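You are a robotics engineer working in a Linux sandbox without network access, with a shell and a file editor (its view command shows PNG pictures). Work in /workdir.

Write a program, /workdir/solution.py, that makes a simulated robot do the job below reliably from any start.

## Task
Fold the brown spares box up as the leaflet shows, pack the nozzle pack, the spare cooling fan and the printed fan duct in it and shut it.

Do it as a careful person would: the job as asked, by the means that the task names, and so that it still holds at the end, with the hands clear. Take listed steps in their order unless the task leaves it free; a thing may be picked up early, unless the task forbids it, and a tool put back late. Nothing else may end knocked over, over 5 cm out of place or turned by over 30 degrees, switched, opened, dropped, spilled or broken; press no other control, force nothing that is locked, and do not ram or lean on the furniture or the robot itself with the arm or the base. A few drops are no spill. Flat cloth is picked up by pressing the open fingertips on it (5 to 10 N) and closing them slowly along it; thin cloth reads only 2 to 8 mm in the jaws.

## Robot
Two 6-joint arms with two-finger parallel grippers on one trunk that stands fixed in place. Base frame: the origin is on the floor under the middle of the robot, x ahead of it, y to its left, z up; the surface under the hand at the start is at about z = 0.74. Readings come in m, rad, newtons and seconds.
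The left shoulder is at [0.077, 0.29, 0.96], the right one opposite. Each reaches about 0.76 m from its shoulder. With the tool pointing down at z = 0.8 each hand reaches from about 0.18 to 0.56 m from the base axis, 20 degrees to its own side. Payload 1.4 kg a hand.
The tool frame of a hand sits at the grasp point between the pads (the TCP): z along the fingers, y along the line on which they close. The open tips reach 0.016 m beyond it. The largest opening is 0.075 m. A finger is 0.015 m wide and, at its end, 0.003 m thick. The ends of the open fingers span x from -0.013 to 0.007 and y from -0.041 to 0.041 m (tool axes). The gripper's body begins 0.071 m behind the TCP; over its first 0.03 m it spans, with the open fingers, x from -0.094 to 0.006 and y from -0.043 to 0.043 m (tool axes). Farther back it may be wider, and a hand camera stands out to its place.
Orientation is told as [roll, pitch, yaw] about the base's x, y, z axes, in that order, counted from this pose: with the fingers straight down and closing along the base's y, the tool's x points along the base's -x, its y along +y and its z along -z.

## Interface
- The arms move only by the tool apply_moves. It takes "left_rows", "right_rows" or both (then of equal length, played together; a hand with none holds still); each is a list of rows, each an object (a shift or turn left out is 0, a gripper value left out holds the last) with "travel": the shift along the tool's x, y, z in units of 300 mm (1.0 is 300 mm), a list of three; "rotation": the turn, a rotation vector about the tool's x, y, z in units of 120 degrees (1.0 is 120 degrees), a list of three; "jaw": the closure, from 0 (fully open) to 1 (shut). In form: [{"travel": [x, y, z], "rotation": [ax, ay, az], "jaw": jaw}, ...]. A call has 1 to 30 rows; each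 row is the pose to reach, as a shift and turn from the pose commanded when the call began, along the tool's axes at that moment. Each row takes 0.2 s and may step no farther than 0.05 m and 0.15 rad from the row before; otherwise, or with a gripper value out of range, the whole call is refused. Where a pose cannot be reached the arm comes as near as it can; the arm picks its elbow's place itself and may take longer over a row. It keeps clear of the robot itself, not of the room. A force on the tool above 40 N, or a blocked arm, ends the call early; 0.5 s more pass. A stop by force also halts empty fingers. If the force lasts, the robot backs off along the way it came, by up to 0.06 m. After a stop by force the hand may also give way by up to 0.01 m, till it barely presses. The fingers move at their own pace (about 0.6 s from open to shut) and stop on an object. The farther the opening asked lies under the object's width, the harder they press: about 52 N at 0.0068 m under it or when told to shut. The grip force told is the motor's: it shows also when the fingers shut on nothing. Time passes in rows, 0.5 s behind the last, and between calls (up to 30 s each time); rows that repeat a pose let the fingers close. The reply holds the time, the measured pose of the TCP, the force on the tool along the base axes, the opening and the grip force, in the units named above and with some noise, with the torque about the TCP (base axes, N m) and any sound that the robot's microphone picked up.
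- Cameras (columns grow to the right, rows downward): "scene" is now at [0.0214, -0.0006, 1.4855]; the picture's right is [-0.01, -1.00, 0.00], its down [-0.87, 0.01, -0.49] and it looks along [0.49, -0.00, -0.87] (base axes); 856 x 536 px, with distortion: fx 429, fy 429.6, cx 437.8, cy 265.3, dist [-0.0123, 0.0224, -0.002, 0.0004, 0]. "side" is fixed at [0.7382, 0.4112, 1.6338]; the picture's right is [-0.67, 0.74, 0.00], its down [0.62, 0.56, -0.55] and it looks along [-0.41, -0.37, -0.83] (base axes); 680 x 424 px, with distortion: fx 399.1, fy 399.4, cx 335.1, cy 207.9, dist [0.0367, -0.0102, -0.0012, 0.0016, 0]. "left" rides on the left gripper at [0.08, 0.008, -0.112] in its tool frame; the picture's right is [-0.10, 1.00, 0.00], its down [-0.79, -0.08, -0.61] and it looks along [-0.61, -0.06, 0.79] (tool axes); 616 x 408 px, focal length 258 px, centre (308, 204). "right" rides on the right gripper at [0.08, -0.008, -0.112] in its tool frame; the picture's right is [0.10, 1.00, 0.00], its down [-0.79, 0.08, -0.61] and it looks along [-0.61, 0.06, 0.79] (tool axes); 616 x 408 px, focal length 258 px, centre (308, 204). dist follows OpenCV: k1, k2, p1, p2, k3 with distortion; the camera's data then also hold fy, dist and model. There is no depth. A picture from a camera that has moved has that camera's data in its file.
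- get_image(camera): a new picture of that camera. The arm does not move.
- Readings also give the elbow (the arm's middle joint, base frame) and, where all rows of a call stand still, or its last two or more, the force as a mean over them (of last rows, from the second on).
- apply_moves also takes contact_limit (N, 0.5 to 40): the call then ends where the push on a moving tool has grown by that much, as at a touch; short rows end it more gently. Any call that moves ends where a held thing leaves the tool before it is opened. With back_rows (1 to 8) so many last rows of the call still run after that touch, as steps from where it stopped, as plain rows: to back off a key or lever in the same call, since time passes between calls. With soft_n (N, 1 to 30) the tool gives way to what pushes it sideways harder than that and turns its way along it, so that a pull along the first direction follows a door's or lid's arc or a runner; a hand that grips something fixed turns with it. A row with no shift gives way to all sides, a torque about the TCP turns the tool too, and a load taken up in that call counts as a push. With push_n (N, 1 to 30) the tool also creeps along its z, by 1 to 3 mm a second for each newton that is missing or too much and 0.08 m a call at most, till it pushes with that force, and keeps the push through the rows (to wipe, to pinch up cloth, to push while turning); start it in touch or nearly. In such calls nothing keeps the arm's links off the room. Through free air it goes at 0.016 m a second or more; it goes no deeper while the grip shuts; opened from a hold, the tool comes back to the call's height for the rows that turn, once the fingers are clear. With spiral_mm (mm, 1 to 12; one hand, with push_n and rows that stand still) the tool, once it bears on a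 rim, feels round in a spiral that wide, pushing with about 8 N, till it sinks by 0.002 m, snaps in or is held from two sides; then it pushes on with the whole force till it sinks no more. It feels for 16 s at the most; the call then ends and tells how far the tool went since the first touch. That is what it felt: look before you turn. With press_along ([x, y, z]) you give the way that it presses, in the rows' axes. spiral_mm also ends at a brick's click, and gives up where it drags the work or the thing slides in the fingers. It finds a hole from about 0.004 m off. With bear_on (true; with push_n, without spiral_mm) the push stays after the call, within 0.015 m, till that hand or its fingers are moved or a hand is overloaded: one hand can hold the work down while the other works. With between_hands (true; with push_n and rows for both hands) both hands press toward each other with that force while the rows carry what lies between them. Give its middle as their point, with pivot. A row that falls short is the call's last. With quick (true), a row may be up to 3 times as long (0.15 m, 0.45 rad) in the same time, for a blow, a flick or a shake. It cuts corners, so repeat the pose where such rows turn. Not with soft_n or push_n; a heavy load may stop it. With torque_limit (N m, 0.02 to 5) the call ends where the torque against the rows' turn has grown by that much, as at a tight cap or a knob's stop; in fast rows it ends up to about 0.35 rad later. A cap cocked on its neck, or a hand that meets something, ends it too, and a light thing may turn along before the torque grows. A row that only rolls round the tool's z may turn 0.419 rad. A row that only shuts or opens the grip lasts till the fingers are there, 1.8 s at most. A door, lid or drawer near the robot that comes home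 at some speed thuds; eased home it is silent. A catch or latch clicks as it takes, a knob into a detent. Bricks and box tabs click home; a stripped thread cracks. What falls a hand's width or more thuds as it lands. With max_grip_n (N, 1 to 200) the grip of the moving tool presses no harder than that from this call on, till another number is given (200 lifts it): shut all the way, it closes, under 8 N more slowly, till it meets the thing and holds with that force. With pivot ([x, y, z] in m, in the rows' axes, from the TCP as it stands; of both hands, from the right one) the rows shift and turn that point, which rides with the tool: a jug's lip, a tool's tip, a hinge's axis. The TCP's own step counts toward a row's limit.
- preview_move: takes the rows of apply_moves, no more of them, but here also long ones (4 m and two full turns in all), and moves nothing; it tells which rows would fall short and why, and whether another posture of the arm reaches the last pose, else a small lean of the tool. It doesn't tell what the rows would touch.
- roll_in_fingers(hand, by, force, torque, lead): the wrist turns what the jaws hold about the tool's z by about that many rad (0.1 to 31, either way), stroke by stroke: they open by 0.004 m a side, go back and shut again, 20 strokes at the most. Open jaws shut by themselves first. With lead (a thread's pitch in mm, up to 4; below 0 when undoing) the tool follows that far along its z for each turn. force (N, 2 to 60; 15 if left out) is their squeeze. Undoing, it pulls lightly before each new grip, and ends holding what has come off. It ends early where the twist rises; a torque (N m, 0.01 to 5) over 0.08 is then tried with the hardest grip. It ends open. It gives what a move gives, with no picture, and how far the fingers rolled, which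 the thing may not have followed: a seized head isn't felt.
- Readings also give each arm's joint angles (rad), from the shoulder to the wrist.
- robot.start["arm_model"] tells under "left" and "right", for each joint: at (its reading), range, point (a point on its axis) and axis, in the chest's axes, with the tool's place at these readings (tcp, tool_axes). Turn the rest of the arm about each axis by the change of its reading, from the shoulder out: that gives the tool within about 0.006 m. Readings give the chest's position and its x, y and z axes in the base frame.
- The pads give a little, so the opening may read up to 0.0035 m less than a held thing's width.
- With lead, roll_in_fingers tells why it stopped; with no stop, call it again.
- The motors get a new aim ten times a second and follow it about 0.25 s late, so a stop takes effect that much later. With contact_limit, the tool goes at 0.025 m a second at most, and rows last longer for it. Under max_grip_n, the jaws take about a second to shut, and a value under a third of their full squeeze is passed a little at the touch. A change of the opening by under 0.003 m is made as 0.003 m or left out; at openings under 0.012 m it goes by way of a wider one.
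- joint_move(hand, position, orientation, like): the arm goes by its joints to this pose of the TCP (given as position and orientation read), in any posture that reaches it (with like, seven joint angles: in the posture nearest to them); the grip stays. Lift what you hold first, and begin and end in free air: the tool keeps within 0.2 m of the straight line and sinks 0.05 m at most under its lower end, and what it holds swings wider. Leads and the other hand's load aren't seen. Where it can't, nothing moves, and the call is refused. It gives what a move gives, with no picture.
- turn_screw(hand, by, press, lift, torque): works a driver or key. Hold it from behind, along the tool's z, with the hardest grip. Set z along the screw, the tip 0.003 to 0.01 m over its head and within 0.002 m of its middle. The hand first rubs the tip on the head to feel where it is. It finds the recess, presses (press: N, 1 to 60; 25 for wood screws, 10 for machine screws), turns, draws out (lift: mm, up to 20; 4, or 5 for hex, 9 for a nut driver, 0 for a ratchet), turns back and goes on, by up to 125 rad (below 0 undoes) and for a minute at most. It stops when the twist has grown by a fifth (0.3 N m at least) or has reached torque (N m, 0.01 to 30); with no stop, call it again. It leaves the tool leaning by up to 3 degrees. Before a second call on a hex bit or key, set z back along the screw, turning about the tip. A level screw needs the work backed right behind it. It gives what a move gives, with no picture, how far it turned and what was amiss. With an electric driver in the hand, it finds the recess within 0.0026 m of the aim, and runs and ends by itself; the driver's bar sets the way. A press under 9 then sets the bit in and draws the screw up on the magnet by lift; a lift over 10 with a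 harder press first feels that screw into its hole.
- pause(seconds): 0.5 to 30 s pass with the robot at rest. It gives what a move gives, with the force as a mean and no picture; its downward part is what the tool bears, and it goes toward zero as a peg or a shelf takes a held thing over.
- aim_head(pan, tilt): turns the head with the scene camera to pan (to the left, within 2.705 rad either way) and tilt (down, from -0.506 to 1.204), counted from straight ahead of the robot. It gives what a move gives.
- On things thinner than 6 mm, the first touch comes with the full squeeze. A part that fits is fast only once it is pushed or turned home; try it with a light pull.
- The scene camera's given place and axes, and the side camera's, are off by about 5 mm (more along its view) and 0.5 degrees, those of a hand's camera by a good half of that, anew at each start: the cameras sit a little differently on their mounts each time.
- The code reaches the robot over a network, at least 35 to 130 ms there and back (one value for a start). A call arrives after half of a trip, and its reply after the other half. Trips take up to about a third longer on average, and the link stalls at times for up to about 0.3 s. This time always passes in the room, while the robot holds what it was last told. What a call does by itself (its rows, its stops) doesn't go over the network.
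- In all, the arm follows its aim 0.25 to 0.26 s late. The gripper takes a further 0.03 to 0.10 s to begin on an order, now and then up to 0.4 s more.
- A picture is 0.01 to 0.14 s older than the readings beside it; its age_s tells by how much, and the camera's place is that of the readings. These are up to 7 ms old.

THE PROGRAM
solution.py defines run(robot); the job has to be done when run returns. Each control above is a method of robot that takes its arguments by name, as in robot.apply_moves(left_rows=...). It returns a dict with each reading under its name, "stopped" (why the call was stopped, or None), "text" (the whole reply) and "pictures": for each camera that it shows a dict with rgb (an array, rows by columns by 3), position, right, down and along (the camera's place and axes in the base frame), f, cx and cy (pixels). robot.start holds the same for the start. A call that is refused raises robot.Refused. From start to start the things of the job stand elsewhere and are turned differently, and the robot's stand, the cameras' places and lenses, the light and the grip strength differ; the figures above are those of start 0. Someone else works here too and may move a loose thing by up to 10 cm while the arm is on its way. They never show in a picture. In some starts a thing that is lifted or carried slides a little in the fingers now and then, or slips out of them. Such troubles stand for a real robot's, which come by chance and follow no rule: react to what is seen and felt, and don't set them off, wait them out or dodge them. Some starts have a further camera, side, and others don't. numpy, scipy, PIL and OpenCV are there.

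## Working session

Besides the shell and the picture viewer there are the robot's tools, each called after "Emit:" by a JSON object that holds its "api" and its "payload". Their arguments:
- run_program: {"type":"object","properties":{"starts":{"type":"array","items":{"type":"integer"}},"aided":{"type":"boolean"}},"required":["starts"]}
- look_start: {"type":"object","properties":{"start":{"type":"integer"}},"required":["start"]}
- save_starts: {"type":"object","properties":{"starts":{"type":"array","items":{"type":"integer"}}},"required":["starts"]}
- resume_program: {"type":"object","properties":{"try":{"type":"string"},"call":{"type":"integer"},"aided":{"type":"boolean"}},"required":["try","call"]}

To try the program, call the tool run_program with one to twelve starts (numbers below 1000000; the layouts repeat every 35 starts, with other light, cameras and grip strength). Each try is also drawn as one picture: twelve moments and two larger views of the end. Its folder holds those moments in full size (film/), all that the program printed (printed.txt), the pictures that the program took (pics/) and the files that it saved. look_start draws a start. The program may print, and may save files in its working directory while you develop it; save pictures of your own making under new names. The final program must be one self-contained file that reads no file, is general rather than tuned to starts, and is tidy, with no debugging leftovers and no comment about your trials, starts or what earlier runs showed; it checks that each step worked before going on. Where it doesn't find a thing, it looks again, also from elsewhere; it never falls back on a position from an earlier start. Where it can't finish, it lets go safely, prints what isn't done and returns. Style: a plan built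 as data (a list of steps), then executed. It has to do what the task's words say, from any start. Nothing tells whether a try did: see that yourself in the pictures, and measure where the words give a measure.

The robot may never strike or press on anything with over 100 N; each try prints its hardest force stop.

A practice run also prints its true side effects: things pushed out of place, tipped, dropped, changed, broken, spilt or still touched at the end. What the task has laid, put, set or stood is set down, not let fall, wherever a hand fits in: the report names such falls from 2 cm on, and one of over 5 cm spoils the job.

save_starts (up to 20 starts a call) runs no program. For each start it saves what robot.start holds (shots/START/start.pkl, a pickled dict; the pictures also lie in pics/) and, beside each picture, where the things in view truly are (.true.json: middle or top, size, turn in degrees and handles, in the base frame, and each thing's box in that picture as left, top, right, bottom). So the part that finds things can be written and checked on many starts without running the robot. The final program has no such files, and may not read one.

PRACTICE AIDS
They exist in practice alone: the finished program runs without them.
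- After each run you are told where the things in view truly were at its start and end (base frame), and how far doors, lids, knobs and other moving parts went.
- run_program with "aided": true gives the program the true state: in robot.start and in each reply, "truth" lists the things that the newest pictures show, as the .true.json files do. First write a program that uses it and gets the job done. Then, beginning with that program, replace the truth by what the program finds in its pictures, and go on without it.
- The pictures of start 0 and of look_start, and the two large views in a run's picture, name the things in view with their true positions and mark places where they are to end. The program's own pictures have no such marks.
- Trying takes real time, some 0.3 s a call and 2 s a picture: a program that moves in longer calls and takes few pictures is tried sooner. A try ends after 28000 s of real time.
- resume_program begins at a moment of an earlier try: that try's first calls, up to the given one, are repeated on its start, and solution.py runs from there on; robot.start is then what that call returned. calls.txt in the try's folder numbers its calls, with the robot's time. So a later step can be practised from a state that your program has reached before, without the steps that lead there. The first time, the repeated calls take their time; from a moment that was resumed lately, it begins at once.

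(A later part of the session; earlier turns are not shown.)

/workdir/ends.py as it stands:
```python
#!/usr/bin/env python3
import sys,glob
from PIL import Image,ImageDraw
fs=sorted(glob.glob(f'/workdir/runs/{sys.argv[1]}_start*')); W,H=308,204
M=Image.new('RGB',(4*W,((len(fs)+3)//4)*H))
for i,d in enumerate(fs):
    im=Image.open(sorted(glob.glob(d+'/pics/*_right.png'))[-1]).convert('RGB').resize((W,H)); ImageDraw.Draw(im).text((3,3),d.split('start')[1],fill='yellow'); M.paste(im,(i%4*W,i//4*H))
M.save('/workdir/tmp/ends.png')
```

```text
truly, at the end (base frame, m): brown spares box middle [0.452, 0.144, 0.741], turned -1.0 degrees; nozzle pack middle [0.45, 0.122, 0.752], turned -2.0 degrees; brown spares box inside top [0.453, 0.145, 0.743], turned -1.0 degrees; spare cooling fan middle [0.483, 0.169, 0.753], turned -1.0 degrees; printed fan duct middle [0.421, 0.175, 0.753], turned -6.0 degrees; brown spares box left back ear middle [0.395, 0.211, 0.766], turned to 89.4 degrees (shut 90.0, open 0.0); brown spares box back wall middle [0.454, 0.214, 0.766], turned to 87.6 degrees (shut 90.0, open 0.0); brown spares box right back ear middle [0.513, 0.208, 0.766], turned to 89.4 degrees (shut 90.0, open 0.0); brown spares box left lid wing middle [0.374, 0.15, 0.769], turned to 99.7 degrees (shut 90.0, open 0.0); brown spares box left side middle [0.366, 0.145, 0.766], turned to 89.8 degrees (shut 90.0, open 0.0); brown spares box lid middle [0.453, 0.151, 0.787], turned to 95.2 degrees (shut 90.0, open 0.0)
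truly, parts that move: brown spares box left side turns from 90 (shut) to 0 (open) degrees: -0 at the start, -0 to 144.7 on the way, 89.8 at the end; brown spares box left front ear turns from 90 (shut) to 0 (open) degrees: -0 at the start, -18.3 to 154.4 on the way, 89.6 at the end; brown spares box left back ear turns from 90 (shut) to 0 (open) degrees: 0 at the start, -18.6 to 154.7 on the way, 89.4 at the end; brown spares box front wall turns from 90 (shut) to 0 (open) degrees: -0 at the start, -0.2 to 90.9 on the way, 89.4 at the end; brown spares box wall top turns from 90 (shut) to 0 (open) degrees: -0 at the start, -0 to 90.2 on the way, 88.3 at the end; brown spares box back wall turns from 90 (shut) to 0 (open) degrees: -0 at the start, -1.3 to 90.6 on the way, 87.6 at the end; brown spares box inner wall turns from 90 (shut) to 0 (open) degrees: 0 at the start, 0 to 154.8 on the way, 90.8 at the end; brown spares box left lid wing turns from 90 (shut) to 0 (open) degrees: 0 at the start, 0 to 167.9 on the way, 99.7 at the end
The box is folded, packed and shut.

start 260: the program ran to its end; ended at 1814 s after 614 calls; force stops 0; side effects: none; picture: runs/116_start260/film.png
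truly, at the start (base frame, m): brown spares box middle [0.494, 0.175, 0.741], turned -11.0 degrees; nozzle pack middle [0.537, -0.115, 0.758], turned 73.0 degrees; brown spares box inside top [0.494, 0.176, 0.743], turned -11.0 degrees; spare cooling fan middle [0.699, -0.166, 0.759], turned 73.0 degrees; printed fan duct middle [0.618, -0.141, 0.759], turned 73.0 degrees; brown spares box left front ear middle [0.367, 0.102, 0.741], turned to -0.0 degrees (shut 90.0, open 0.0); brown spares box left side middle [0.385, 0.195, 0.741], turned to -0.0 degrees (shut 90.0, open 0.0); brown spares box front wall middle [0.476, 0.082, 0.741], turned to -0.0 degrees (shut 90.0, open 0.0); brown spares box wall top middle [0.471, 0.055, 0.741], turned to -0.0 degrees (shut 90.0, open 0.0); brown spares box left back ear middle [0.402, 0.287, 0.741], turned to 0.0 degrees (shut 90.0, open 0.0); brown spares box inner wall middle [0.466, 0.028, 0.741], turned to 0.0 degrees (shut 90.0, open 0.0); brown spares box back wall middle [0.512, 0.267, 0.741], turned to -0.0 degrees (shut 90.0, open 0.0); spares order board middle [0.623, -0.142, 0.744], turned 73.0 degrees; brown spares box left lid wing middle [0.43, 0.375, 0.741], turned to 0.0 degrees (shut 90.0, open 0.0); brown spares box right front ear middle [0.585, 0.061, 0.741], turned to -0.0 degrees (shut 90.0, open 0.0); brown spares box right side middle [0.603, 0.154, 0.741], turned to -0.0 degrees (shut 90.0, open 0.0)
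truly, at the end (base frame, m): brown spares box middle [0.447, 0.131, 0.741], turned -2.0 degrees; nozzle pack middle [0.445, 0.105, 0.752], turned 178.0 degrees; brown spares box inside top [0.447, 0.132, 0.743], turned -2.0 degrees; spare cooling fan middle [0.48, 0.164, 0.753], turned 175.0 degrees; printed fan duct middle [0.42, 0.174, 0.753], turned 178.0 degrees; brown spares box left back ear middle [0.39, 0.199, 0.766], turned to 89.4 degrees (shut 90.0, open 0.0); brown spares box back wall middle [0.45, 0.201, 0.766], turned to 87.6 degrees (shut 90.0, open 0.0); brown spares box right back ear middle [0.509, 0.194, 0.766], turned to 89.4 degrees (shut 90.0, open 0.0); brown spares box left lid wing middle [0.368, 0.139, 0.769], turned to 98.7 degrees (shut 90.0, open 0.0); brown spares box left side middle [0.36, 0.134, 0.766], turned to 89.8 degrees (shut 90.0, open 0.0); brown spares box lid middle [0.447, 0.138, 0.787], turned to 95.3 degrees (shut 90.0, open 0.0)
truly, parts that move: brown spares box left front ear turns from 90 (shut) to 0 (open) degrees: -0 at the start, -17.1 to 154.1 on the way, 89.6 at the end; brown spares box left side turns from 90 (shut) to 0 (open) degrees: -0 at the start, -0 to 142.9 on the way, 89.8 at the end; brown spares box front wall turns from 90 (shut) to 0 (open) degrees: -0 at the start, -0.2 to 91.8 on the way, 89.4 at the end; brown spares box wall top turns from 90 (shut) to 0 (open) degrees: -0 at the start, -0 to 93.1 on the way, 90.8 at the end; brown spares box left back ear turns from 90 (shut) to 0 (open) degrees: 0 at the start, -17.1 to 154.4 on the way, 89.4 at the end; brown spares box inner wall turns from 90 (shut) to 0 (open) degrees: 0 at the start, 0 to 154.9 on the way, 88.4 at the end; brown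 spares box back wall turns from 90 (shut) to 0 (open) degrees: -0 at the start, -0.9 to 90.6 on the way, 87.6 at the end; brown spares box left lid wing turns from 90 (shut) to 0 (open) degrees: 0 at the start, 0 to 165.8 on the way, 98.7 at the end
raise the far side: the left arm does not reach the sideR
The box is folded, packed and shut.

start 264: the program ran to its end; ended at 1526 s after 517 calls; force stops 1, the hardest at 40 N; side effects: none; picture: runs/116_start264/film.png
truly, at the start (base frame, m): brown spares box middle [0.53, 0.062, 0.741], turned 38.0 degrees; nozzle pack middle [0.605, -0.226, 0.758], turned -73.0 degrees; brown spares box inside top [0.529, 0.064, 0.743], turned 38.0 degrees; spare cooling fan middle [0.442, -0.275, 0.759], turned -73.0 degrees; printed fan duct middle [0.523, -0.25, 0.759], turned -73.0 degrees; brown spares box left lid wing middle [0.337, 0.146, 0.741], turned to 0.0 degrees (shut 90.0, open 0.0); brown spares box left back ear middle [0.385, 0.067, 0.741], turned to 0.0 degrees (shut 90.0, open 0.0); brown spares box lid middle [0.417, 0.206, 0.741], turned to -0.0 degrees (shut 90.0, open 0.0); brown spares box left side middle [0.443, -0.006, 0.741], turned to 0.0 degrees (shut 90.0, open 0.0); brown spares box back wall middle [0.472, 0.136, 0.741], turned to -0.0 degrees (shut 90.0, open 0.0); brown spares box lid flap middle [0.366, 0.272, 0.741], turned to 0.0 degrees (shut 90.0, open 0.0); brown spares box left front ear middle [0.501, -0.081, 0.741], turned to -0.0 degrees (shut 90.0, open 0.0); brown spares box right lid wing middle [0.495, 0.27, 0.741], turned to 0.0 degrees (shut 90.0, open 0.0); brown spares box right back ear middle [0.56, 0.204, 0.741], turned to 0.0 degrees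 (shut 90.0, open 0.0); brown spares box front wall middle [0.588, -0.011, 0.741], turned to -0.0 degrees (shut 90.0, open 0.0); brown spares box right side middle [0.617, 0.131, 0.741], turned to -0.0 degrees (shut 90.0, open 0.0)
truly, at the end (base frame, m): brown spares box middle [0.44, 0.138, 0.741], turned 3.0 degrees; nozzle pack middle [0.443, 0.11, 0.752], turned 2.0 degrees; brown spares box inside top [0.44, 0.14, 0.743], turned 3.0 degrees; spare cooling fan middle [0.468, 0.175, 0.753], turned 5.0 degrees; printed fan duct middle [0.41, 0.174, 0.753], turned 91.0 degrees; spares order board middle [0.518, -0.252, 0.744], turned -73.0 degrees; brown spares box left back ear middle [0.378, 0.201, 0.766], turned to 89.9 degrees (shut 90.0, open 0.0); brown spares box back wall middle [0.437, 0.208, 0.766], turned to 87.7 degrees (shut 90.0, open 0.0); brown spares box right back ear middle [0.496, 0.207, 0.766], turned to 89.8 degrees (shut 90.0, open 0.0); brown spares box lid middle [0.44, 0.145, 0.787], turned to 95.3 degrees (shut 90.0, open 0.0); brown spares box left lid wing middle [0.361, 0.139, 0.769], turned to 98.4 degrees (shut 90.0, open 0.0); brown spares box left side middle [0.354, 0.134, 0.766], turned to 89.7 degrees (shut 90.0, open 0.0)
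truly, parts that move: brown spares box left lid wing turns from 90 (shut) to 0 (open) degrees: 0 at the start, 0 to 165.8 on the way, 98.4 at the end; brown spares box left back ear turns from 90 (shut) to 0 (open) degrees: 0 at the start, -16.2 to 154.4 on the way, 89.9 at the end; brown spares box lid turns from 90 (shut) to 0 (open) degrees: -0 at the start, -0.1 to 95.3 on the way, 95.3 at the end; brown spares box left side turns from 90 (shut) to 0 (open) degrees: 0 at the start, 0 to 143.4 on the way, 89.7 at the end; brown spares box back wall turns from 90 (shut) to 0 (open) degrees: -0 at the start, -0.9 to 90.6 on the way, 87.7 at the end; brown spares box lid flap turns from 90 (shut) to 0 (open) degrees: 0 at the start, 0 to 105.5 on the way, 84.4 at the end; brown spares box left front ear turns from 90 (shut) to 0 (open) degrees: -0 at the start, -15.9 to 152.9 on the way, 89.6 at the end; brown spares box right lid wing turns from 90 (shut) to 0 (open) degrees: 0 at the start, 0 to 166.7 on the way, 98.9 at the end
The box is folded, packed and shut.

start 269: the program ran to its end; ended at 901 s after 308 calls; force stops 1, the hardest at 51 N; side effects: none; picture: runs/116_start269/film.png
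truly, at the start (base frame, m): brown spares box middle [0.508, 0.24, 0.741], turned -16.0 degrees; nozzle pack middle [0.499, -0.07, 0.758], turned 14.0 degrees; brown spares box inside top [0.508, 0.242, 0.743], turned -16.0 degrees; spare cooling fan middle [0.541, -0.235, 0.759], turned 14.0 degrees; printed fan duct middle [0.52, -0.152, 0.759], turned 14.0 degrees; brown spares box left front ear middle [0.375, 0.179, 0.741], turned to -0.0 degrees (shut 90.0, open 0.0); brown spares box left side middle [0.401, 0.27, 0.741], turned to -0.0 degrees (shut 90.0, open 0.0); brown spares box inner wall middle [0.467, 0.097, 0.741], turned to 0.0 degrees (shut 90.0, open 0.0); brown spares box wall top middle [0.475, 0.123, 0.741], turned to -0.0 degrees (shut 90.0, open 0.0); brown spares box front wall middle [0.482, 0.15, 0.741], turned to -0.0 degrees (shut 90.0, open 0.0); brown spares box left back ear middle [0.426, 0.36, 0.741], turned to 0.0 degrees (shut 90.0, open 0.0); brown spares box right front ear middle [0.589, 0.119, 0.741], turned to -0.0 degrees (shut 90.0, open 0.0); brown spares box back wall middle [0.533, 0.331, 0.741], turned to -0.0 degrees (shut 90.0, open 0.0); brown spares box right side middle [0.615, 0.21, 0.741], turned to -0.0 degrees (shut 90.0, open 0.0); spares order board middle [0.521, -0.157, 0.744], turned 14.0 degrees; brown spares box left lid wing middle [0.461, 0.446, 0.741], turned to 0.0 degrees (shut 90.0, open 0.0)
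truly, at the end (base frame, m): brown spares box middle [0.432, 0.215, 0.742], turned 1.0 degrees; nozzle pack middle [0.499, -0.07, 0.758], turned 14.0 degrees; brown spares box inside top [0.432, 0.217, 0.743], turned 1.0 degrees; spare cooling fan middle [0.541, -0.235, 0.759], turned 14.0 degrees; printed fan duct middle [0.52, -0.152, 0.759], turned 14.0 degrees; brown spares box left lid wing middle [0.328, 0.399, 0.742], turned to 0.0 degrees (shut 90.0, open 0.0); brown spares box lid flap middle [0.427, 0.481, 0.742], turned to 0.0 degrees (shut 90.0, open 0.0); brown spares box lid middle [0.429, 0.398, 0.742], turned to 0.0 degrees (shut 90.0, open 0.0); brown spares box left back ear middle [0.337, 0.307, 0.766], turned to -10.8 degrees (shut 90.0, open 0.0); brown spares box back wall middle [0.43, 0.309, 0.742], turned to -0.0 degrees (shut 90.0, open 0.0); brown spares box right lid wing middle [0.529, 0.402, 0.742], turned to 0.2 degrees (shut 90.0, open 0.0); brown spares box right back ear middle [0.519, 0.31, 0.766], turned to -1.1 degrees (shut 90.0, open 0.0); brown spares box left side middle [0.344, 0.214, 0.766], turned to 87.2 degrees (shut 90.0, open 0.0); brown spares box right side middle [0.52, 0.217, 0.766], turned to 84.5 degrees (shut 90.0, open 0.0); brown spares box left front ear middle [0.374, 0.149, 0.767], turned to 90.3 degrees (shut 90.0, open 0.0)
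truly, parts that move: brown spares box left front ear turns from 90 (shut) to 0 (open) degrees: -0 at the start, -27.9 to 151.5 on the way, 90.3 at the end; brown spares box left side turns from 90 (shut) to 0 (open) degrees: -0 at the start, -0 to 146.7 on the way, 87.2 at the end; brown spares box inner wall turns from 90 (shut) to 0 (open) degrees: 0 at the start, 0 to 96.7 on the way, 55.2 at the end; brown spares box wall top turns from 90 (shut) to 0 (open) degrees: -0 at the start, -5.5 to 7.8 on the way, 0.2 at the end; brown spares box front wall turns from 90 (shut) to 0 (open) degrees: -0 at the start, -3.8 to 0.8 on the way, 0 at the end; brown spares box left back ear turns from 90 (shut) to 0 (open) degrees: 0 at the start, -27.9 to 0.2 on the way, -10.8 at the end; brown spares box right front ear turns from 90 (shut) to 0 (open) degrees: -0 at the start, -13.8 to -0 on the way, -1.1 at the end; brown spares box back wall turns from 90 (shut) to 0 (open) degrees: -0 at the start, -0.3 to 0.2 on the way, -0 at the end
fold the far front ear in: the box is not as it was thought to be
fold the far front ear in: the box is not as it was thought to be
fold the far front ear in: the box is not as it was thought to be
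fold the far front ear in: the box is not as it was thought to be
fold the far front ear in: the box is not as it was thought to be
fold the far front ear in: the box is not as it was thought to be
Not done: fold the far front ear in; fold the far back ear in; fold the near back ear in; curl the inner wall; raise the front wall; lay the box between the arms; roll the front wall over till its tabs click; crease the flap; fold a wing in; fold a wing in; lift the lid; stand the back wall up; clear the way; pack the nozzle pack; pack the cooling fan; pack the fan duct; shut the lid
```

```bash
cd /workdir && ls && cmp solution.py final_ctx17c.py && echo same; wc -l solution.py; ls runs/116_start269 runs/116_start269/pics | head -150; cat runs/116_start269/printed.txt | tail -30
```

```text
__pycache__
build.sh
dev
ends.py
exp
final.py
final_ctx13.py
final_ctx14.py
final_ctx16a.py
final_ctx17a.py
final_ctx17b.py
final_ctx17c.py
l.sh
last.sh
lg.sh
mont.py
pics
q.sh
runs
shots
sm.py
solution.py
src
src_ctx10a
src_ctx11a
src_ctx12a
src_ctx13a
src_ctx13b
src_ctx14
src_ctx15a
src_ctx16_stray
src_ctx16a
src_ctx17a
src_ctx17b
src_ctx17c
src_ctx6
src_ctx8
src_ctx9
start0
sub.py
tmp
v.sh
same
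2458 solution.py
runs/116_start269:
calls.txt
film
film.png
pics
printed.txt
solution.py

runs/116_start269/pics:
000_left.json
000_left.png
000_right.json
000_right.png
000_scene.json
000_scene.png
000_side.json
000_side.png
005_scene.json
005_scene.png
006_scene.json
006_scene.png
007_scene.json
007_scene.png
009_left.json
009_left.png
012_left.json
012_left.png
014_left.json
014_left.png
017_left.json
017_left.png
020_left.json
020_left.png
022_left.json
022_left.png
027_scene.json
027_scene.png
028_scene.json
028_scene.png
029_scene.json
029_scene.png
033_left.json
033_left.png
041_left.json
041_left.png
044_left.json
044_left.png
052_left.json
052_left.png
055_left.json
055_left.png
063_left.json
063_left.png
066_left.json
066_left.png
074_left.json
074_left.png
078_left.json
078_left.png
084_left.json
084_left.png
088_right.json
088_right.png
090_right.json
090_right.png
092_right.json
092_right.png
094_right.json
094_right.png
097_right.json
097_right.png
102_left.json
102_left.png
110_left.json
110_left.png
112_left.json
112_left.png
120_left.json
120_left.png
122_left.json
122_left.png
130_left.json
130_left.png
132_left.json
132_left.png
138_left.json
138_left.png
141_left.json
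141_left.png
147_left.json
147_left.png
150_left.json
150_left.png
158_left.json
158_left.png
160_left.json
160_left.png
167_left.json
167_left.png
169_left.json
169_left.png
176_left.json
176_left.png
178_left.json
178_left.png
185_left.json
185_left.png
187_left.json
187_left.png
192_left.json
192_left.png
195_left.json
195_left.png
198_right.json
198_right.png
200_right.json
200_right.png
202_left.json
202_left.png
213_left.json
213_left.png
216_left.json
216_left.png
221_left.json
221_left.png
224_left.json
224_left.png
228_right.json
228_right.png
230_right.json
230_right.png
239_scene.json
239_scene.png
241_left.json
241_left.png
242_left.json
242_left.png
244_scene.json
244_scene.png
245_scene.json
245_scene.png
246_scene.json
246_scene.png
247_scene.json
247_scene.png
249_left.json
249_left.png
252_right.json
252_right.png
262_scene.json
fold the far front ear in: the box is not as it was thought to be
fold the far front ear in: the box is not as it was thought to be
fold the far front ear in: the box is not as it was thought to be
fold the far front ear in: the box is not as it was thought to be
fold the far front ear in: the box is not as it was thought to be
fold the far front ear in: the box is not as it was thought to be
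Not done: fold the far front ear in; fold the far back ear in; fold the near back ear in; curl the inner wall; raise the front wall; lay the box between the arms; roll the front wall over till its tabs click; crease the flap; fold a wing in; fold a wing in; lift the lid; stand the back wall up; clear the way; pack the nozzle pack; pack the cooling fan; pack the fan duct; shut the lid
```

```bash
cd /workdir && ./ends.py 116 && cat src/50_rig.py
```

```text
# ---------------------------------------------------------------- moving

class Pose:
    """A pose of the tool, told by the tip of one finger (-1, 1) or the middle between the tips (0)."""

    def __init__(self, tip, R, gap=OPEN, finger=0, force=(0, 0, 0), torque=(0, 0, 0)):
        self.tip, self.R, self.gap, self.finger = np.array(tip, float), R, gap, finger
        self.force, self.torque = np.array(force, float), np.array(torque, float)

    @property
    def point(self):
        return np.array([0.001, self.finger * max(self.gap, 0) / 2, REACH])

    @property
    def p(self):
        return self.tip - self.R @ self.point

    def changed(self, shift=(0, 0, 0), **changes):
        return Pose(**{**vars(self), "tip": self.tip + shift, **changes})

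    def by(self, finger):
        """The same pose, told by another finger."""
        return self.changed(self.R[:, 1] * (finger - self.finger) * self.gap / 2, finger=finger)

    def toward(self, other, share):
        start = vars(self.by(other.finger))
        blend = {key: start[key] + (value - start[key]) * share for key, value in vars(other).items() if key != "R"}
        return Pose(R=self.R @ turn(rotvec(self.R.T @ other.R) * share), **blend)


def tool_axes(fingers, camera=None, closing=None):
    """Tool axes from the fingers' direction and roughly where the camera sits or the jaws close."""
    z = unit(fingers)
    y = unit(np.cross(z, camera)) if closing is None else unit(closing - z * (z @ closing))
    return np.column_stack([np.cross(y, z), y, z])


DOWN = tool_axes(-Z, camera=-X)


class Rig:
    """The robot, moved by joint paths and by true poses."""

    def __init__(self, robot):
        self.robot = robot
        self.arms = {hand: Arm(hand, robot.start) for hand in HANDS}
        self.belief, self.room = Belief(self.arms), Room(self.arms)
        self.goal = {hand: self.here(hand) for hand in HANDS}
        self.gains = {name: white_balance(picture) for name, picture in robot.start["pictures"].items()}
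        self.heard = ""

    @property
    def box(self):
        return self.belief.box

    def here(self, hand):
        arm = self.arms[hand]
        p, R = arm.pose()
        return Pose(p + R @ (0.001, 0, REACH), R, arm.gap)

    def take(self, reply):
        for arm in self.arms.values():
            arm.read(reply)
        self.heard += " ".join(line for line in reply["text"].splitlines() if line.startswith("heard"))
        return reply

    def stopped(self, why, resting):
        """The setback of a stop, which commands each arm to be where it was then; resting holds earlier readings."""
        for hand, arm in self.arms.items():
            arm.aim_at(*resting.get(hand, (arm.q, arm.told)))
            arm.adrift, self.goal[hand] = True, self.here(hand)
        return (Slipped if "left the tool" in why else Setback)(why)

    def play(self, paths, **options):
        """Run through joint paths {hand: [(readings, gap), ...]}, a row for each entry."""
        while any(paths.values()):
            paths = {hand: self.paced(hand, path) for hand, path in paths.items()}
            count = max(len(path) for path in paths.values())
            paths = {hand: path + path[-1:] * (count - len(path)) for hand, path in paths.items()}
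            resting = {hand: (arm.q, arm.told) for hand, arm in self.arms.items()
                       if all(norm(q - arm.wanted) < 0.003 for q, _ in paths.get(hand, ()))}
            rows = {hand + "_rows": self.arms[hand].rows(path[:30]) for hand, path in paths.items()}
            reply = self.take(self.robot.apply_moves(**rows, **options))
            short = re.search(r"\(row (\d+):.*short by", reply["text"])
            if reply["stopped"] and not short:
                raise self.stopped(reply["stopped"], resting)
            if short:
                for hand in paths:
                    arm = self.arms[hand]
                    arm.wanted, arm.aim, arm.aim_pose = arm.aims[min(int(short[1]), len(arm.aims)) - 1]
                    arm.adrift, self.goal[hand] = True, self.here(hand)
                self.room.spacing += 0.004 * ("other arm" in reply["text"])
                raise Setback("a move fell short")
            paths = {hand: path[30:] for hand, path in paths.items()}

    def paced(self, hand, path):
        """The path with rows put in wherever a step would be too long."""
        arm, out = self.arms[hand], []
        last, last_pose = arm.wanted, arm.chain(arm.wanted)
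        for q, gap in path:
            p, R = arm.chain(q)[:2]
            count = int(max(norm(p - last_pose[0]) / 0.036, norm(rotvec(last_pose[1].T @ R)) / 0.11,
                            abs(q - last).max() / 0.14)) + 1
            out += [(last + (q - last) * k / count, gap) for k in range(1, count + 1)]
            last, last_pose = q, (p, R)
        return out

    def joint_path(self, hand, poses):
        arm, path = self.arms[hand], []
        q = arm.q
        for pose in poses:
            q, short = arm.solve(pose.p, pose.R, q)
            if short > 0.03:
                raise OutOfReach(f"the {hand} arm does not reach")
            aim = q + arm.straining(q, pose.tip, pose.force, pose.torque)
            path.append((np.clip(aim, arm.limits[0] + 0.01, arm.limits[1] - 0.01), pose.gap))
        return path

    def follow(self, step=0.008, squeeze=200, bite=0.0, **routes):
        """Take each hand through its poses in straight lines, by about step (m) a row.

        The jaws aim bite (m) under the poses' gap, and press with squeeze (N) at most.
        """
        routes = {hand: [self.goal[hand]] + (r if isinstance(r, list) else [r]) for hand, r in routes.items()}
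        legs = max(len(r) for r in routes.values())
        routes = {hand: r + r[-1:] * (legs - len(r)) for hand, r in routes.items()}
        dense = {hand: [] for hand in routes}
        for k in range(legs - 1):
            count = int(max(max(norm(a.p - b.p), 0.06 * norm(rotvec(a.R.T @ b.R)), abs(a.gap - b.gap) / 2,
                                norm(a.force - b.force) * step / 4) / step
                            for a, b in (r[k:k + 2] for r in routes.values()))) + 1
            for hand, r in routes.items():
                dense[hand] += [r[k].toward(r[k + 1], (j + 1) / count) for j in range(count)]
        paths = {hand: self.joint_path(hand, poses) for hand, poses in dense.items()}
        self.goal.update({hand: r[-1] for hand, r in routes.items()})
        self.play({hand: [(q, gap - bite) for q, gap in path] for hand, path in paths.items()}, max_grip_n=squeeze)

    def persist(self, hand, pose, step, rows=1):
        """Go to the pose even though what the fingers touch gives way meanwhile."""
        for _ in range(3):
            with suppress(Slipped):
                return self.follow(step, **{hand: [pose] * rows})

    def insist(self, hand, pose, most, step=0.005, **grip):
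        """Go to the pose against a resistance of up to `most` N; returns how far it is missed."""
        force = self.goal[hand].force
        for _ in range(4):
            self.follow(step, **grip, **{hand: pose.changed(force=force)})
            miss = pose.tip - self.here(hand).by(pose.finger).tip
            if norm(miss) < 0.002 or norm(force) > 0.99 * most:
                break
            force = force + 0.8 * self.arms[hand].stiffness(pose.tip) @ miss
            force *= min(1, most / norm(force))
        return miss

    def wait(self, seconds):
        resting = {hand: (arm.q, arm.told) for hand, arm in self.arms.items()}
        why = self.take(self.robot.pause(seconds=seconds))["stopped"]
        if why:
            raise self.stopped(why, {hand: resting[hand] for hand in HANDS if f"({hand} hand)" not in why})

    def swing(self, hand, postures, gap):
        """Go by the joints through these postures."""
        path, last = [], self.arms[hand].wanted
        for q in postures:
            count = int(abs(q - last).max() / 0.1) + 1
            path += [(last + (q - last) * k / count, gap) for k in range(1, count + 1)]
            last = q
        self.play({hand: path})
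        self.goal[hand] = self.here(hand)

    def posture(self, hand, pose, within=0.001):
        """Readings that reach the pose, or None."""
        arm = self.arms[hand]
        bearing = np.arctan2(*(pose.p - arm.points[0])[1::-1])
        for seed in (arm.q, arm.facing(bearing)):
            q, short = arm.solve(pose.p, pose.R, seed)
            if short < within:
                return q
        return None

    def bears(self, hand, q, pose):
        """Whether the arm can be aimed as far beyond the posture as the pose's force needs."""
        arm = self.arms[hand]
        if not pose.force.any():
            return True
        strain = arm.straining(q, pose.tip, pose.force, pose.torque)
        room = block_distance(balls(arm, q + strain, pose.gap), *TRUNK) - RADII
        return abs(strain).max() < 0.44 and room.min() > 0.005

    def rehearse(self, hand, poses, touching=NAMES):
        """Postures for as many of the poses as the arm can go through, and its least margin up to each.

        The hand may touch the panels named in touching, and those that lie flat.
        """
        arm, q = self.arms[hand], self.posture(hand, poses[0])
        postures, margins, touching = [], [1.0], [*touching, *self.box.flat()]
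        for pose in poses if q is not None else ():
            before = q
            q, short = arm.solve(pose.p, pose.R, q)
            margin = min((q - arm.limits[0]).min(), (arm.limits[1] - q).min(), (q[2] - 0.15) / 2,
                         30 * self.room.clearance(hand, q, pose.gap),
                         0.06 + 20 * (self.box.distance(balls(arm, q, pose.gap), touching) - RADII).min())
            if short > 0.001 or abs(q - before).max() > 1.2 or margin < 0.06 or not self.bears(hand, q, pose):
                break
            postures.append(q)
            margins.append(min(margin, margins[-1]))
        return postures, margins[1:]

    def ease(self, hand, poses, touching=NAMES):
        """The least margin with which an arm goes through all these poses, 0 if it cannot."""
        postures, margins = self.rehearse(hand, poses, touching)
        return margins[-1] if len(postures) == len(poses) else 0.0

    def go(self, hand, pose, within=0.01):
        """Bring the hand to the pose through free air."""
        q = self.posture(hand, pose, within)
        if q is None:
            raise OutOfReach(f"the {hand} arm does not reach")
        self.go_to_posture(hand, q, pose.gap)
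        self.goal[hand] = pose

    def go_to_posture(self, hand, q, gap):
        arm = self.arms[hand]
        narrow = arm.gap if arm.grip > 3 else min(gap, arm.gap)
        for width, margin in ((max(gap, arm.gap), 0.025), (narrow, 0.015), (narrow, 0.005)):
            way = self.room.route(hand, arm.wanted, q, width, self.box, margin)
            if way:
                break
        else:
            raise OutOfReach(f"the {hand} arm finds no free way")
        self.swing(hand, way, min(gap, width))
        if gap > width:
            self.swing(hand, [q], gap)
        if arm.adrift:
            p, R = arm.aim_pose
            angles = Rotation.from_matrix(R @ np.diag([-1.0, 1.0, -1.0])).as_euler("xyz")
            self.take(self.robot.joint_move(hand=hand, position=p.tolist(), orientation=angles.tolist(),
                                            like=np.insert(arm.aim, 2, 0).tolist()))
            arm.adrift = False

    def look(self, name, guesses=(lambda: None,), suspects=(), share=0.45):
        """Take in a picture of the box; one that does not bear out where the box should be changes nothing."""
        camera, belief = self.picture(name), self.belief
        before = belief.snapshot()
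        edges = belief.see_best(camera, name, guesses, self.room.hides)
        if name in HANDS:
            edges = belief.mend(belief.reseat(edges, name, self.room.hides), name, self.room.hides, suspects)
        fits = edges.fits()
        seen_log(self,name,before,edges,fits)
        if fits.sum() < max(25, share * len(fits)):
            belief.go_back(before)
            raise Setback("the box is not as it was thought to be")
        return camera

    def gauge(self, hand, name, low, high):
        """Look how far a crease stands, which should be somewhere from low to high."""
        angles = np.linspace(high, low, int((high - low) / 18) + 2)
        self.look(hand, [partial(self.belief.expect, 8, **{name: angle}) for angle in angles], [name])
        return self.box[name]

    def picture(self, name):
        camera = Camera(self.robot.get_image(camera=name)["pictures"][name], self.gains[name])
        if name in HANDS:
            arm = self.arms[name]
            R = camera.R @ arm.eye_axes.T
            p, _, points, axes = arm.chain(arm.q)
            crept = np.r_[camera.p - R @ arm.eye - arm.told[0], rotvec(R @ arm.told[1].T)]
            arm.q = arm.q + np.linalg.lstsq(arm.jacobian(p, points, axes), crept, rcond=0.02)[0]
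            arm.told = camera.p - R @ arm.eye, R
            self.belief.fade_play(name)
        self.belief.set_camera(camera, name)
        camera.mark_robot(self.room.hides)
        return camera
```

View /workdir/tmp/ends.png

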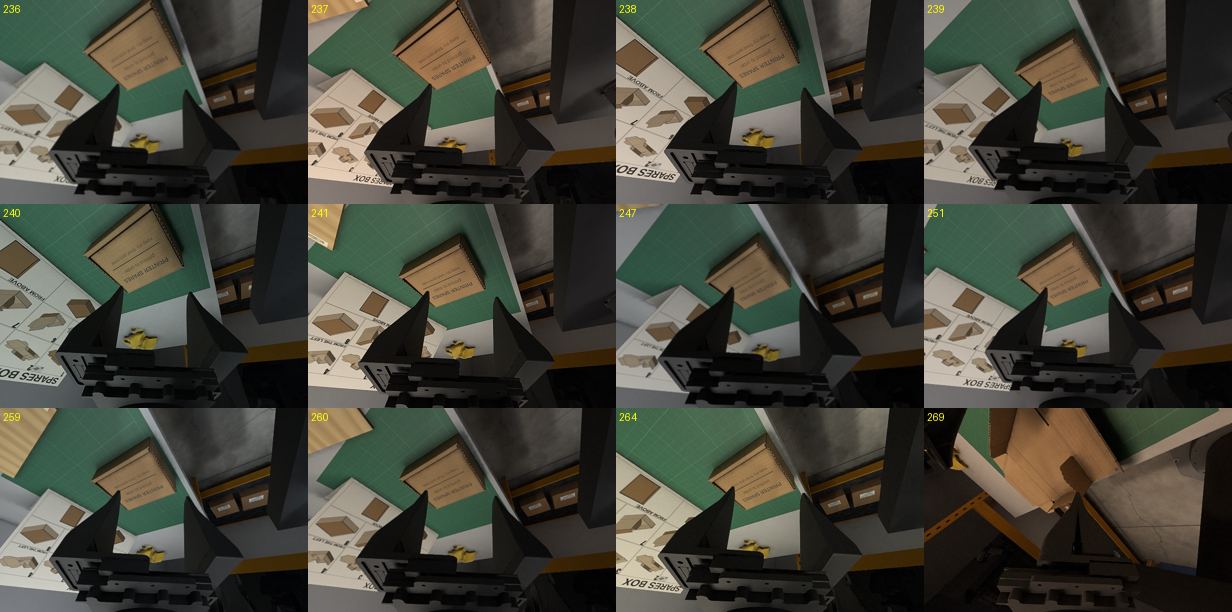

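```bash
cd /workdir && ls runs/116_start269/pics | grep png | tr '\n' ' '; echo; tail -n +195 runs/116_start269/calls.txt | cut -c1-150 | head -140; cat src/90_plan.py
```

```text
000_left.png 000_right.png 000_scene.png 000_side.png 005_scene.png 006_scene.png 007_scene.png 009_left.png 012_left.png 014_left.png 017_left.png 020_left.png 022_left.png 027_scene.png 028_scene.png 029_scene.png 033_left.png 041_left.png 044_left.png 052_left.png 055_left.png 063_left.png 066_left.png 074_left.png 078_left.png 084_left.png 088_right.png 090_right.png 092_right.png 094_right.png 097_right.png 102_left.png 110_left.png 112_left.png 120_left.png 122_left.png 130_left.png 132_left.png 138_left.png 141_left.png 147_left.png 150_left.png 158_left.png 160_left.png 167_left.png 169_left.png 176_left.png 178_left.png 185_left.png 187_left.png 192_left.png 195_left.png 198_right.png 200_right.png 202_left.png 213_left.png 216_left.png 221_left.png 224_left.png 228_right.png 230_right.png 239_scene.png 241_left.png 242_left.png 244_scene.png 245_scene.png 246_scene.png 247_scene.png 249_left.png 252_right.png 262_scene.png 264_left.png 265_left.png 267_scene.png 268_scene.png 269_scene.png 270_scene.png 272_left.png 275_right.png 286_scene.png 288_left.png 289_left.png 291_scene.png 292_scene.png 293_scene.png 294_scene.png 296_left.png 299_right.png 309_scene.png 311_left.png 312_left.png 314_scene.png 315_scene.png 316_scene.png 317_scene.png 319_left.png 322_right.png 331_scene.png 333_left.png 334_left.png 336_scene.png 337_scene.png 338_scene.png 339_scene.png 341_left.png 344_right.png 
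195 615.0 s apply_moves
196 616.5 s apply_moves
197 617.3 s apply_moves
198 618.1 s apply_moves
199 618.2 s get_image
200 620.4 s apply_moves
201 620.5 s get_image
202 620.7 s get_image
203 622.9 s apply_moves
204 623.0 s get_image
205 623.4 s get_image
206 624.0 s get_image
207 624.6 s get_image
208 636.4 s apply_moves
209 636.6 s get_image
210 644.8 s apply_moves
211 645.8 s apply_moves
212 645.9 s get_image
213 652.9 s apply_moves
214 659.6 s apply_moves
215 660.4 s apply_moves
216 665.3 s apply_moves
217 672.0 s apply_moves
218 673.0 s apply_moves
219 674.0 s apply_moves
220 674.8 s apply_moves
221 674.9 s get_image
222 677.1 s apply_moves
223 677.2 s get_image
224 677.4 s get_image
225 679.7 s apply_moves
226 679.8 s get_image
227 680.2 s get_image
228 680.9 s get_image
229 681.4 s get_image
230 693.1 s apply_moves
231 693.2 s get_image
232 701.3 s apply_moves
233 702.4 s apply_moves
234 702.5 s get_image
235 709.6 s apply_moves
236 710.4 s apply_moves
237 717.1 s apply_moves
238 717.9 s apply_moves
239 723.0 s apply_moves
240 729.7 s apply_moves
241 730.7 s apply_moves
242 731.6 s apply_moves
243 732.4 s apply_moves
244 732.5 s get_image
245 734.6 s apply_moves
246 734.7 s get_image
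247 734.9 s get_image
248 737.2 s apply_moves
249 737.3 s get_image
250 737.8 s get_image
251 738.4 s get_image
252 738.9 s get_image
253 750.8 s apply_moves
254 750.9 s get_image
255 759.0 s apply_moves
256 760.0 s apply_moves
257 760.1 s get_image
258 767.2 s apply_moves
259 768.0 s apply_moves
260 774.6 s apply_moves
261 779.5 s apply_moves
262 786.4 s apply_moves
263 787.4 s apply_moves
264 788.3 s apply_moves
265 789.1 s apply_moves
266 789.2 s get_image
267 791.6 s apply_moves
268 791.7 s get_image
269 791.9 s get_image
270 794.1 s apply_moves
271 794.2 s get_image
272 794.6 s get_image
273 795.2 s get_image
274 795.7 s get_image
275 807.6 s apply_moves
276 807.7 s get_image
277 815.8 s apply_moves
278 816.9 s apply_moves
279 817.0 s get_image
280 824.0 s apply_moves
281 830.7 s apply_moves
282 835.6 s apply_moves
283 842.3 s apply_moves
284 843.4 s apply_moves
285 844.2 s apply_moves
286 845.0 s apply_moves
287 845.1 s get_image
288 847.3 s apply_moves
289 847.4 s get_image
290 847.6 s get_image
291 849.8 s apply_moves
292 849.9 s get_image
293 850.3 s get_image
294 850.9 s get_image
295 851.5 s get_image
296 863.3 s apply_moves
297 863.4 s get_image
298 871.1 s apply_moves
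299 872.1 s apply_moves
300 872.2 s get_image
301 879.0 s apply_moves
302 885.7 s apply_moves
303 886.6 s apply_moves
304 891.5 s apply_moves
305 898.3 s apply_moves
306 899.3 s apply_moves
307 900.1 s apply_moves
308 900.9 s apply_moves
# ---------------------------------------------------------------- the job

class Job(Packer):

    def raise_side(self, hand, name):
        if self.box[name] < 25:
            self.lay_box(hand, *self.lane)
        self.raise_panel(hand, name, 49.2, 89, 84, beyond=6, places=(0, 20, -20))

    def crease_inner_wall(self, enough=47):
        self.raise_panel("left", "inner", 46.8, 54, enough, (3, 41), 0, places=(0, -15, 15, -30, 30))

    def curl_inner_wall(self):
        for _ in range(4):
            self.crease_inner_wall(44)
            if self.box["inner"] > 85:
                return
            self.pinch("left", "inner", 46.8, 170, [53], range(-20, 21, 5), 30)
            self.gauge("left", "inner", 32, 93)
        if self.box["inner"] <= 85:
            raise Setback("the inner wall does not curl")

    def raise_front_wall(self, enough=47):
        for _ in range(6):
            start = self.box["front"]
            if start > enough:
                return
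            inset = np.interp(start, (0, 26, 33), (12, 16, 22))
            peak = self.pinch("left", "front", 56, 89, [inset], (-20, -25, -15, -30), 50)
            self.belief.expect(6, top=self.box["top"], inner=self.box["inner"])
            self.gauge("left", "front", start, rest_angle(peak))
        if self.box["front"] <= enough:
            raise Setback("the front wall does not stay up")

    def rolled(self):
        return self.box["front"] > 84 and "click" in self.heard

    def lock_roll(self):
        if not self.rolled():
            self.raise_front_wall(42)
            self.pin("left", [(0, 100, 1.4), (0, 150, 1.4), (-40, 150, 1.4)], 10, (15, 0))
            self.heard = ""
            self.staple("right")
            self.press_ridge("left")
            self.park("right")
            self.view()
            self.belief.loosen(0.006, 2)
            self.look("left", self.guesses(ROLL_CHOICES))
        if not self.rolled():
            raise Setback("the tabs are not in their slots")
        self.belief.lock("front", "top", "inner", "sideL", "sideR", "fearL", "fearR")

    def card_outside(self, camera):
        """The area (m2) over which card shows beyond the outline of the shut box."""
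        view = TopView(camera, self.box.at(0, 0, 50), (0.125, 0.11), 0.001, self.room.hides)
        covered = self.box.folded(**SHUT).cast(camera.p, view.points.reshape(-1, 3))[0] >= 0
        covered = view.around(covered.reshape(view.seen.shape), 0.004)
        beneath = camera.p + (view.points - camera.p) * (camera.p[2] - TABLE) / (camera.p - view.middle)[2]
        plain = (block_distance(beneath, *self.room.blocks["board"]) > 0.025) & (beneath[..., 0] > self.table_edge)
        return (view.seen & view.shows_card() & plain & ~covered).sum() * view.pitch ** 2

    def shut_lid(self):
        if self.box["back"] + self.box["lid"] < 165:
            self.sweep("left", 66)
            self.tuck_flap("right")
        self.park("left")
        self.view("right")
        self.belief.loosen(0.008, 3)
        outside = self.card_outside(self.look("right", self.guesses([SHUT])))
        log('  outside',round(outside*1e6),fm([self.box['back'],self.box['lid']]))
        if outside > 0.0003:
            self.belief.unsettle("back", "lid")
            raise Setback("the lid is not shut with its wings and flap inside")
        self.park()

    def let_go(self):
        """Take both hands off the work and out of the way; a spare in the fingers stays there."""
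        for hand in HANDS:
            here = self.here(hand)
            gap = 0.0 if self.carrying and hand == "right" else min(here.gap + 0.015, OPEN)
            free = here.changed(0.003 * Z, gap=gap)
            with suppress(Setback):
                self.follow(0.004, HOLD, **{hand: [free] * 3 + [free.changed(-0.04 * free.R[:, 2]), above(free, 0.07)]
                                            if here.tip[2] < TABLE + 0.2 else free})
        for hand in HANDS:
            with suppress(Setback):
                self.park(hand)
        self.park()
        if self.arms["right"].gap < 0.012:
            self.carrying = None

    def recover(self, nearer):
        """Let go, find everything anew and put the box back in its lane, or a little nearer than that."""
        self.let_go()
        self.refind_box()
        self.search("leaflet or the board", self.find_surroundings)
        for name in SPARES:
            if name in self.stowed:
                self.note_spare(name, self.box.at(*self.stowed[name][0]), self.box.yaw + self.stowed[name][1])
            elif not (self.carrying and self.carrying[0] == name):
                self.search(name, partial(self.find_spare, name, reach=0.45))
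        if self.lane and self.box["lid"] < 50:
            astray = abs(self.box.yaw) > 12 or (abs(self.box_course()[-1].p - self.box.p) > (0.02, 0.04, 1)).any()
            if nearer and not astray:
                self.lane = np.maximum(np.subtract(self.lane, (0.008, 0.012, 0)), 0.06)
                self.slide_box("left", self.box_course())
            if nearer or astray:
                self.lay_box("left", *self.lane)
                self.park("left")

    def give_up(self):
        with suppress(Setback, self.robot.Refused):
            if self.carrying:
                self.set_spare_down("right", partial(self.halts, "right"))
        with suppress(Setback, self.robot.Refused):
            self.let_go()


PLAN = [
    ("find the things", Job.survey),
    ("gauge the left arm", Job.calibrate, "left"),
    ("look again", Job.survey),
    ("raise one side", Job.raise_handle, "left"),
    ("lay the box ready", Job.lay_box, "left", 0.108, 0.41, 0.21),
    ("clear the way", Job.park, "left"),
    ("gauge the right arm", Job.calibrate, "right"),
    ("raise the near side", Job.raise_side, "left", "sideL"),
    ("raise the far side", Job.raise_side, "left", "sideR"),
    ("crease the inner wall", Job.crease_inner_wall),
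    ("draw the box near", Job.lay_box, "left", 0.075, 0.41, 0.21),
    ("fold the near front ear in", Job.fold_ear, "left", "fearL"),
    ("set the box back from the table's edge", Job.lay_box, "left", 0.09, 0.41, 0.21),
    ("fold the far front ear in", Job.fold_ear, "left", "fearR"),
    ("fold the far back ear in", Job.fold_ear, "left", "bearR"),
    ("fold the near back ear in", Job.fold_ear, "left", "bearL"),
    ("curl the inner wall", Job.curl_inner_wall),
    ("raise the front wall", Job.raise_front_wall),
    ("lay the box between the arms", Job.lay_box, "left", 0.105, 0.405, 0.14),
    ("roll the front wall over till its tabs click", Job.lock_roll),
    ("crease the flap", Job.raise_panel, "left", "flap", 39.8, 55, 49),
    *[("fold a wing in", partial(Job.raise_panel, beyond=3, places=(0, 10, -10)), "left", wing, 40.5, 95, 90)
      for wing in ("wingL", "wingR")],
    ("lift the lid", Job.lift_lid, "left"),
    ("stand the back wall up", Job.stand_lid, "left"),
    ("clear the way", Job.park, "left"),
    *[("pack the " + name, Job.pack, "right", name) for name in BERTHS],
    ("shut the lid", Job.shut_lid),
]


def carry_out(job, label, action, *arguments):
    """Take one step of the plan, starting anew from a fresh look after a setback; returns whether it worked."""
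    setbacks = []
    while len(setbacks) < 6:
        try:
            if setbacks:
                job.recover(nearer=isinstance(setbacks[-1], OutOfReach))
            action(job, *arguments)
            return True
        except (Setback, job.robot.Refused) as setback:
            print(f"{label}: {setback}")
            setbacks.append(setback)
            setback_log(job,setback)
    return False
```

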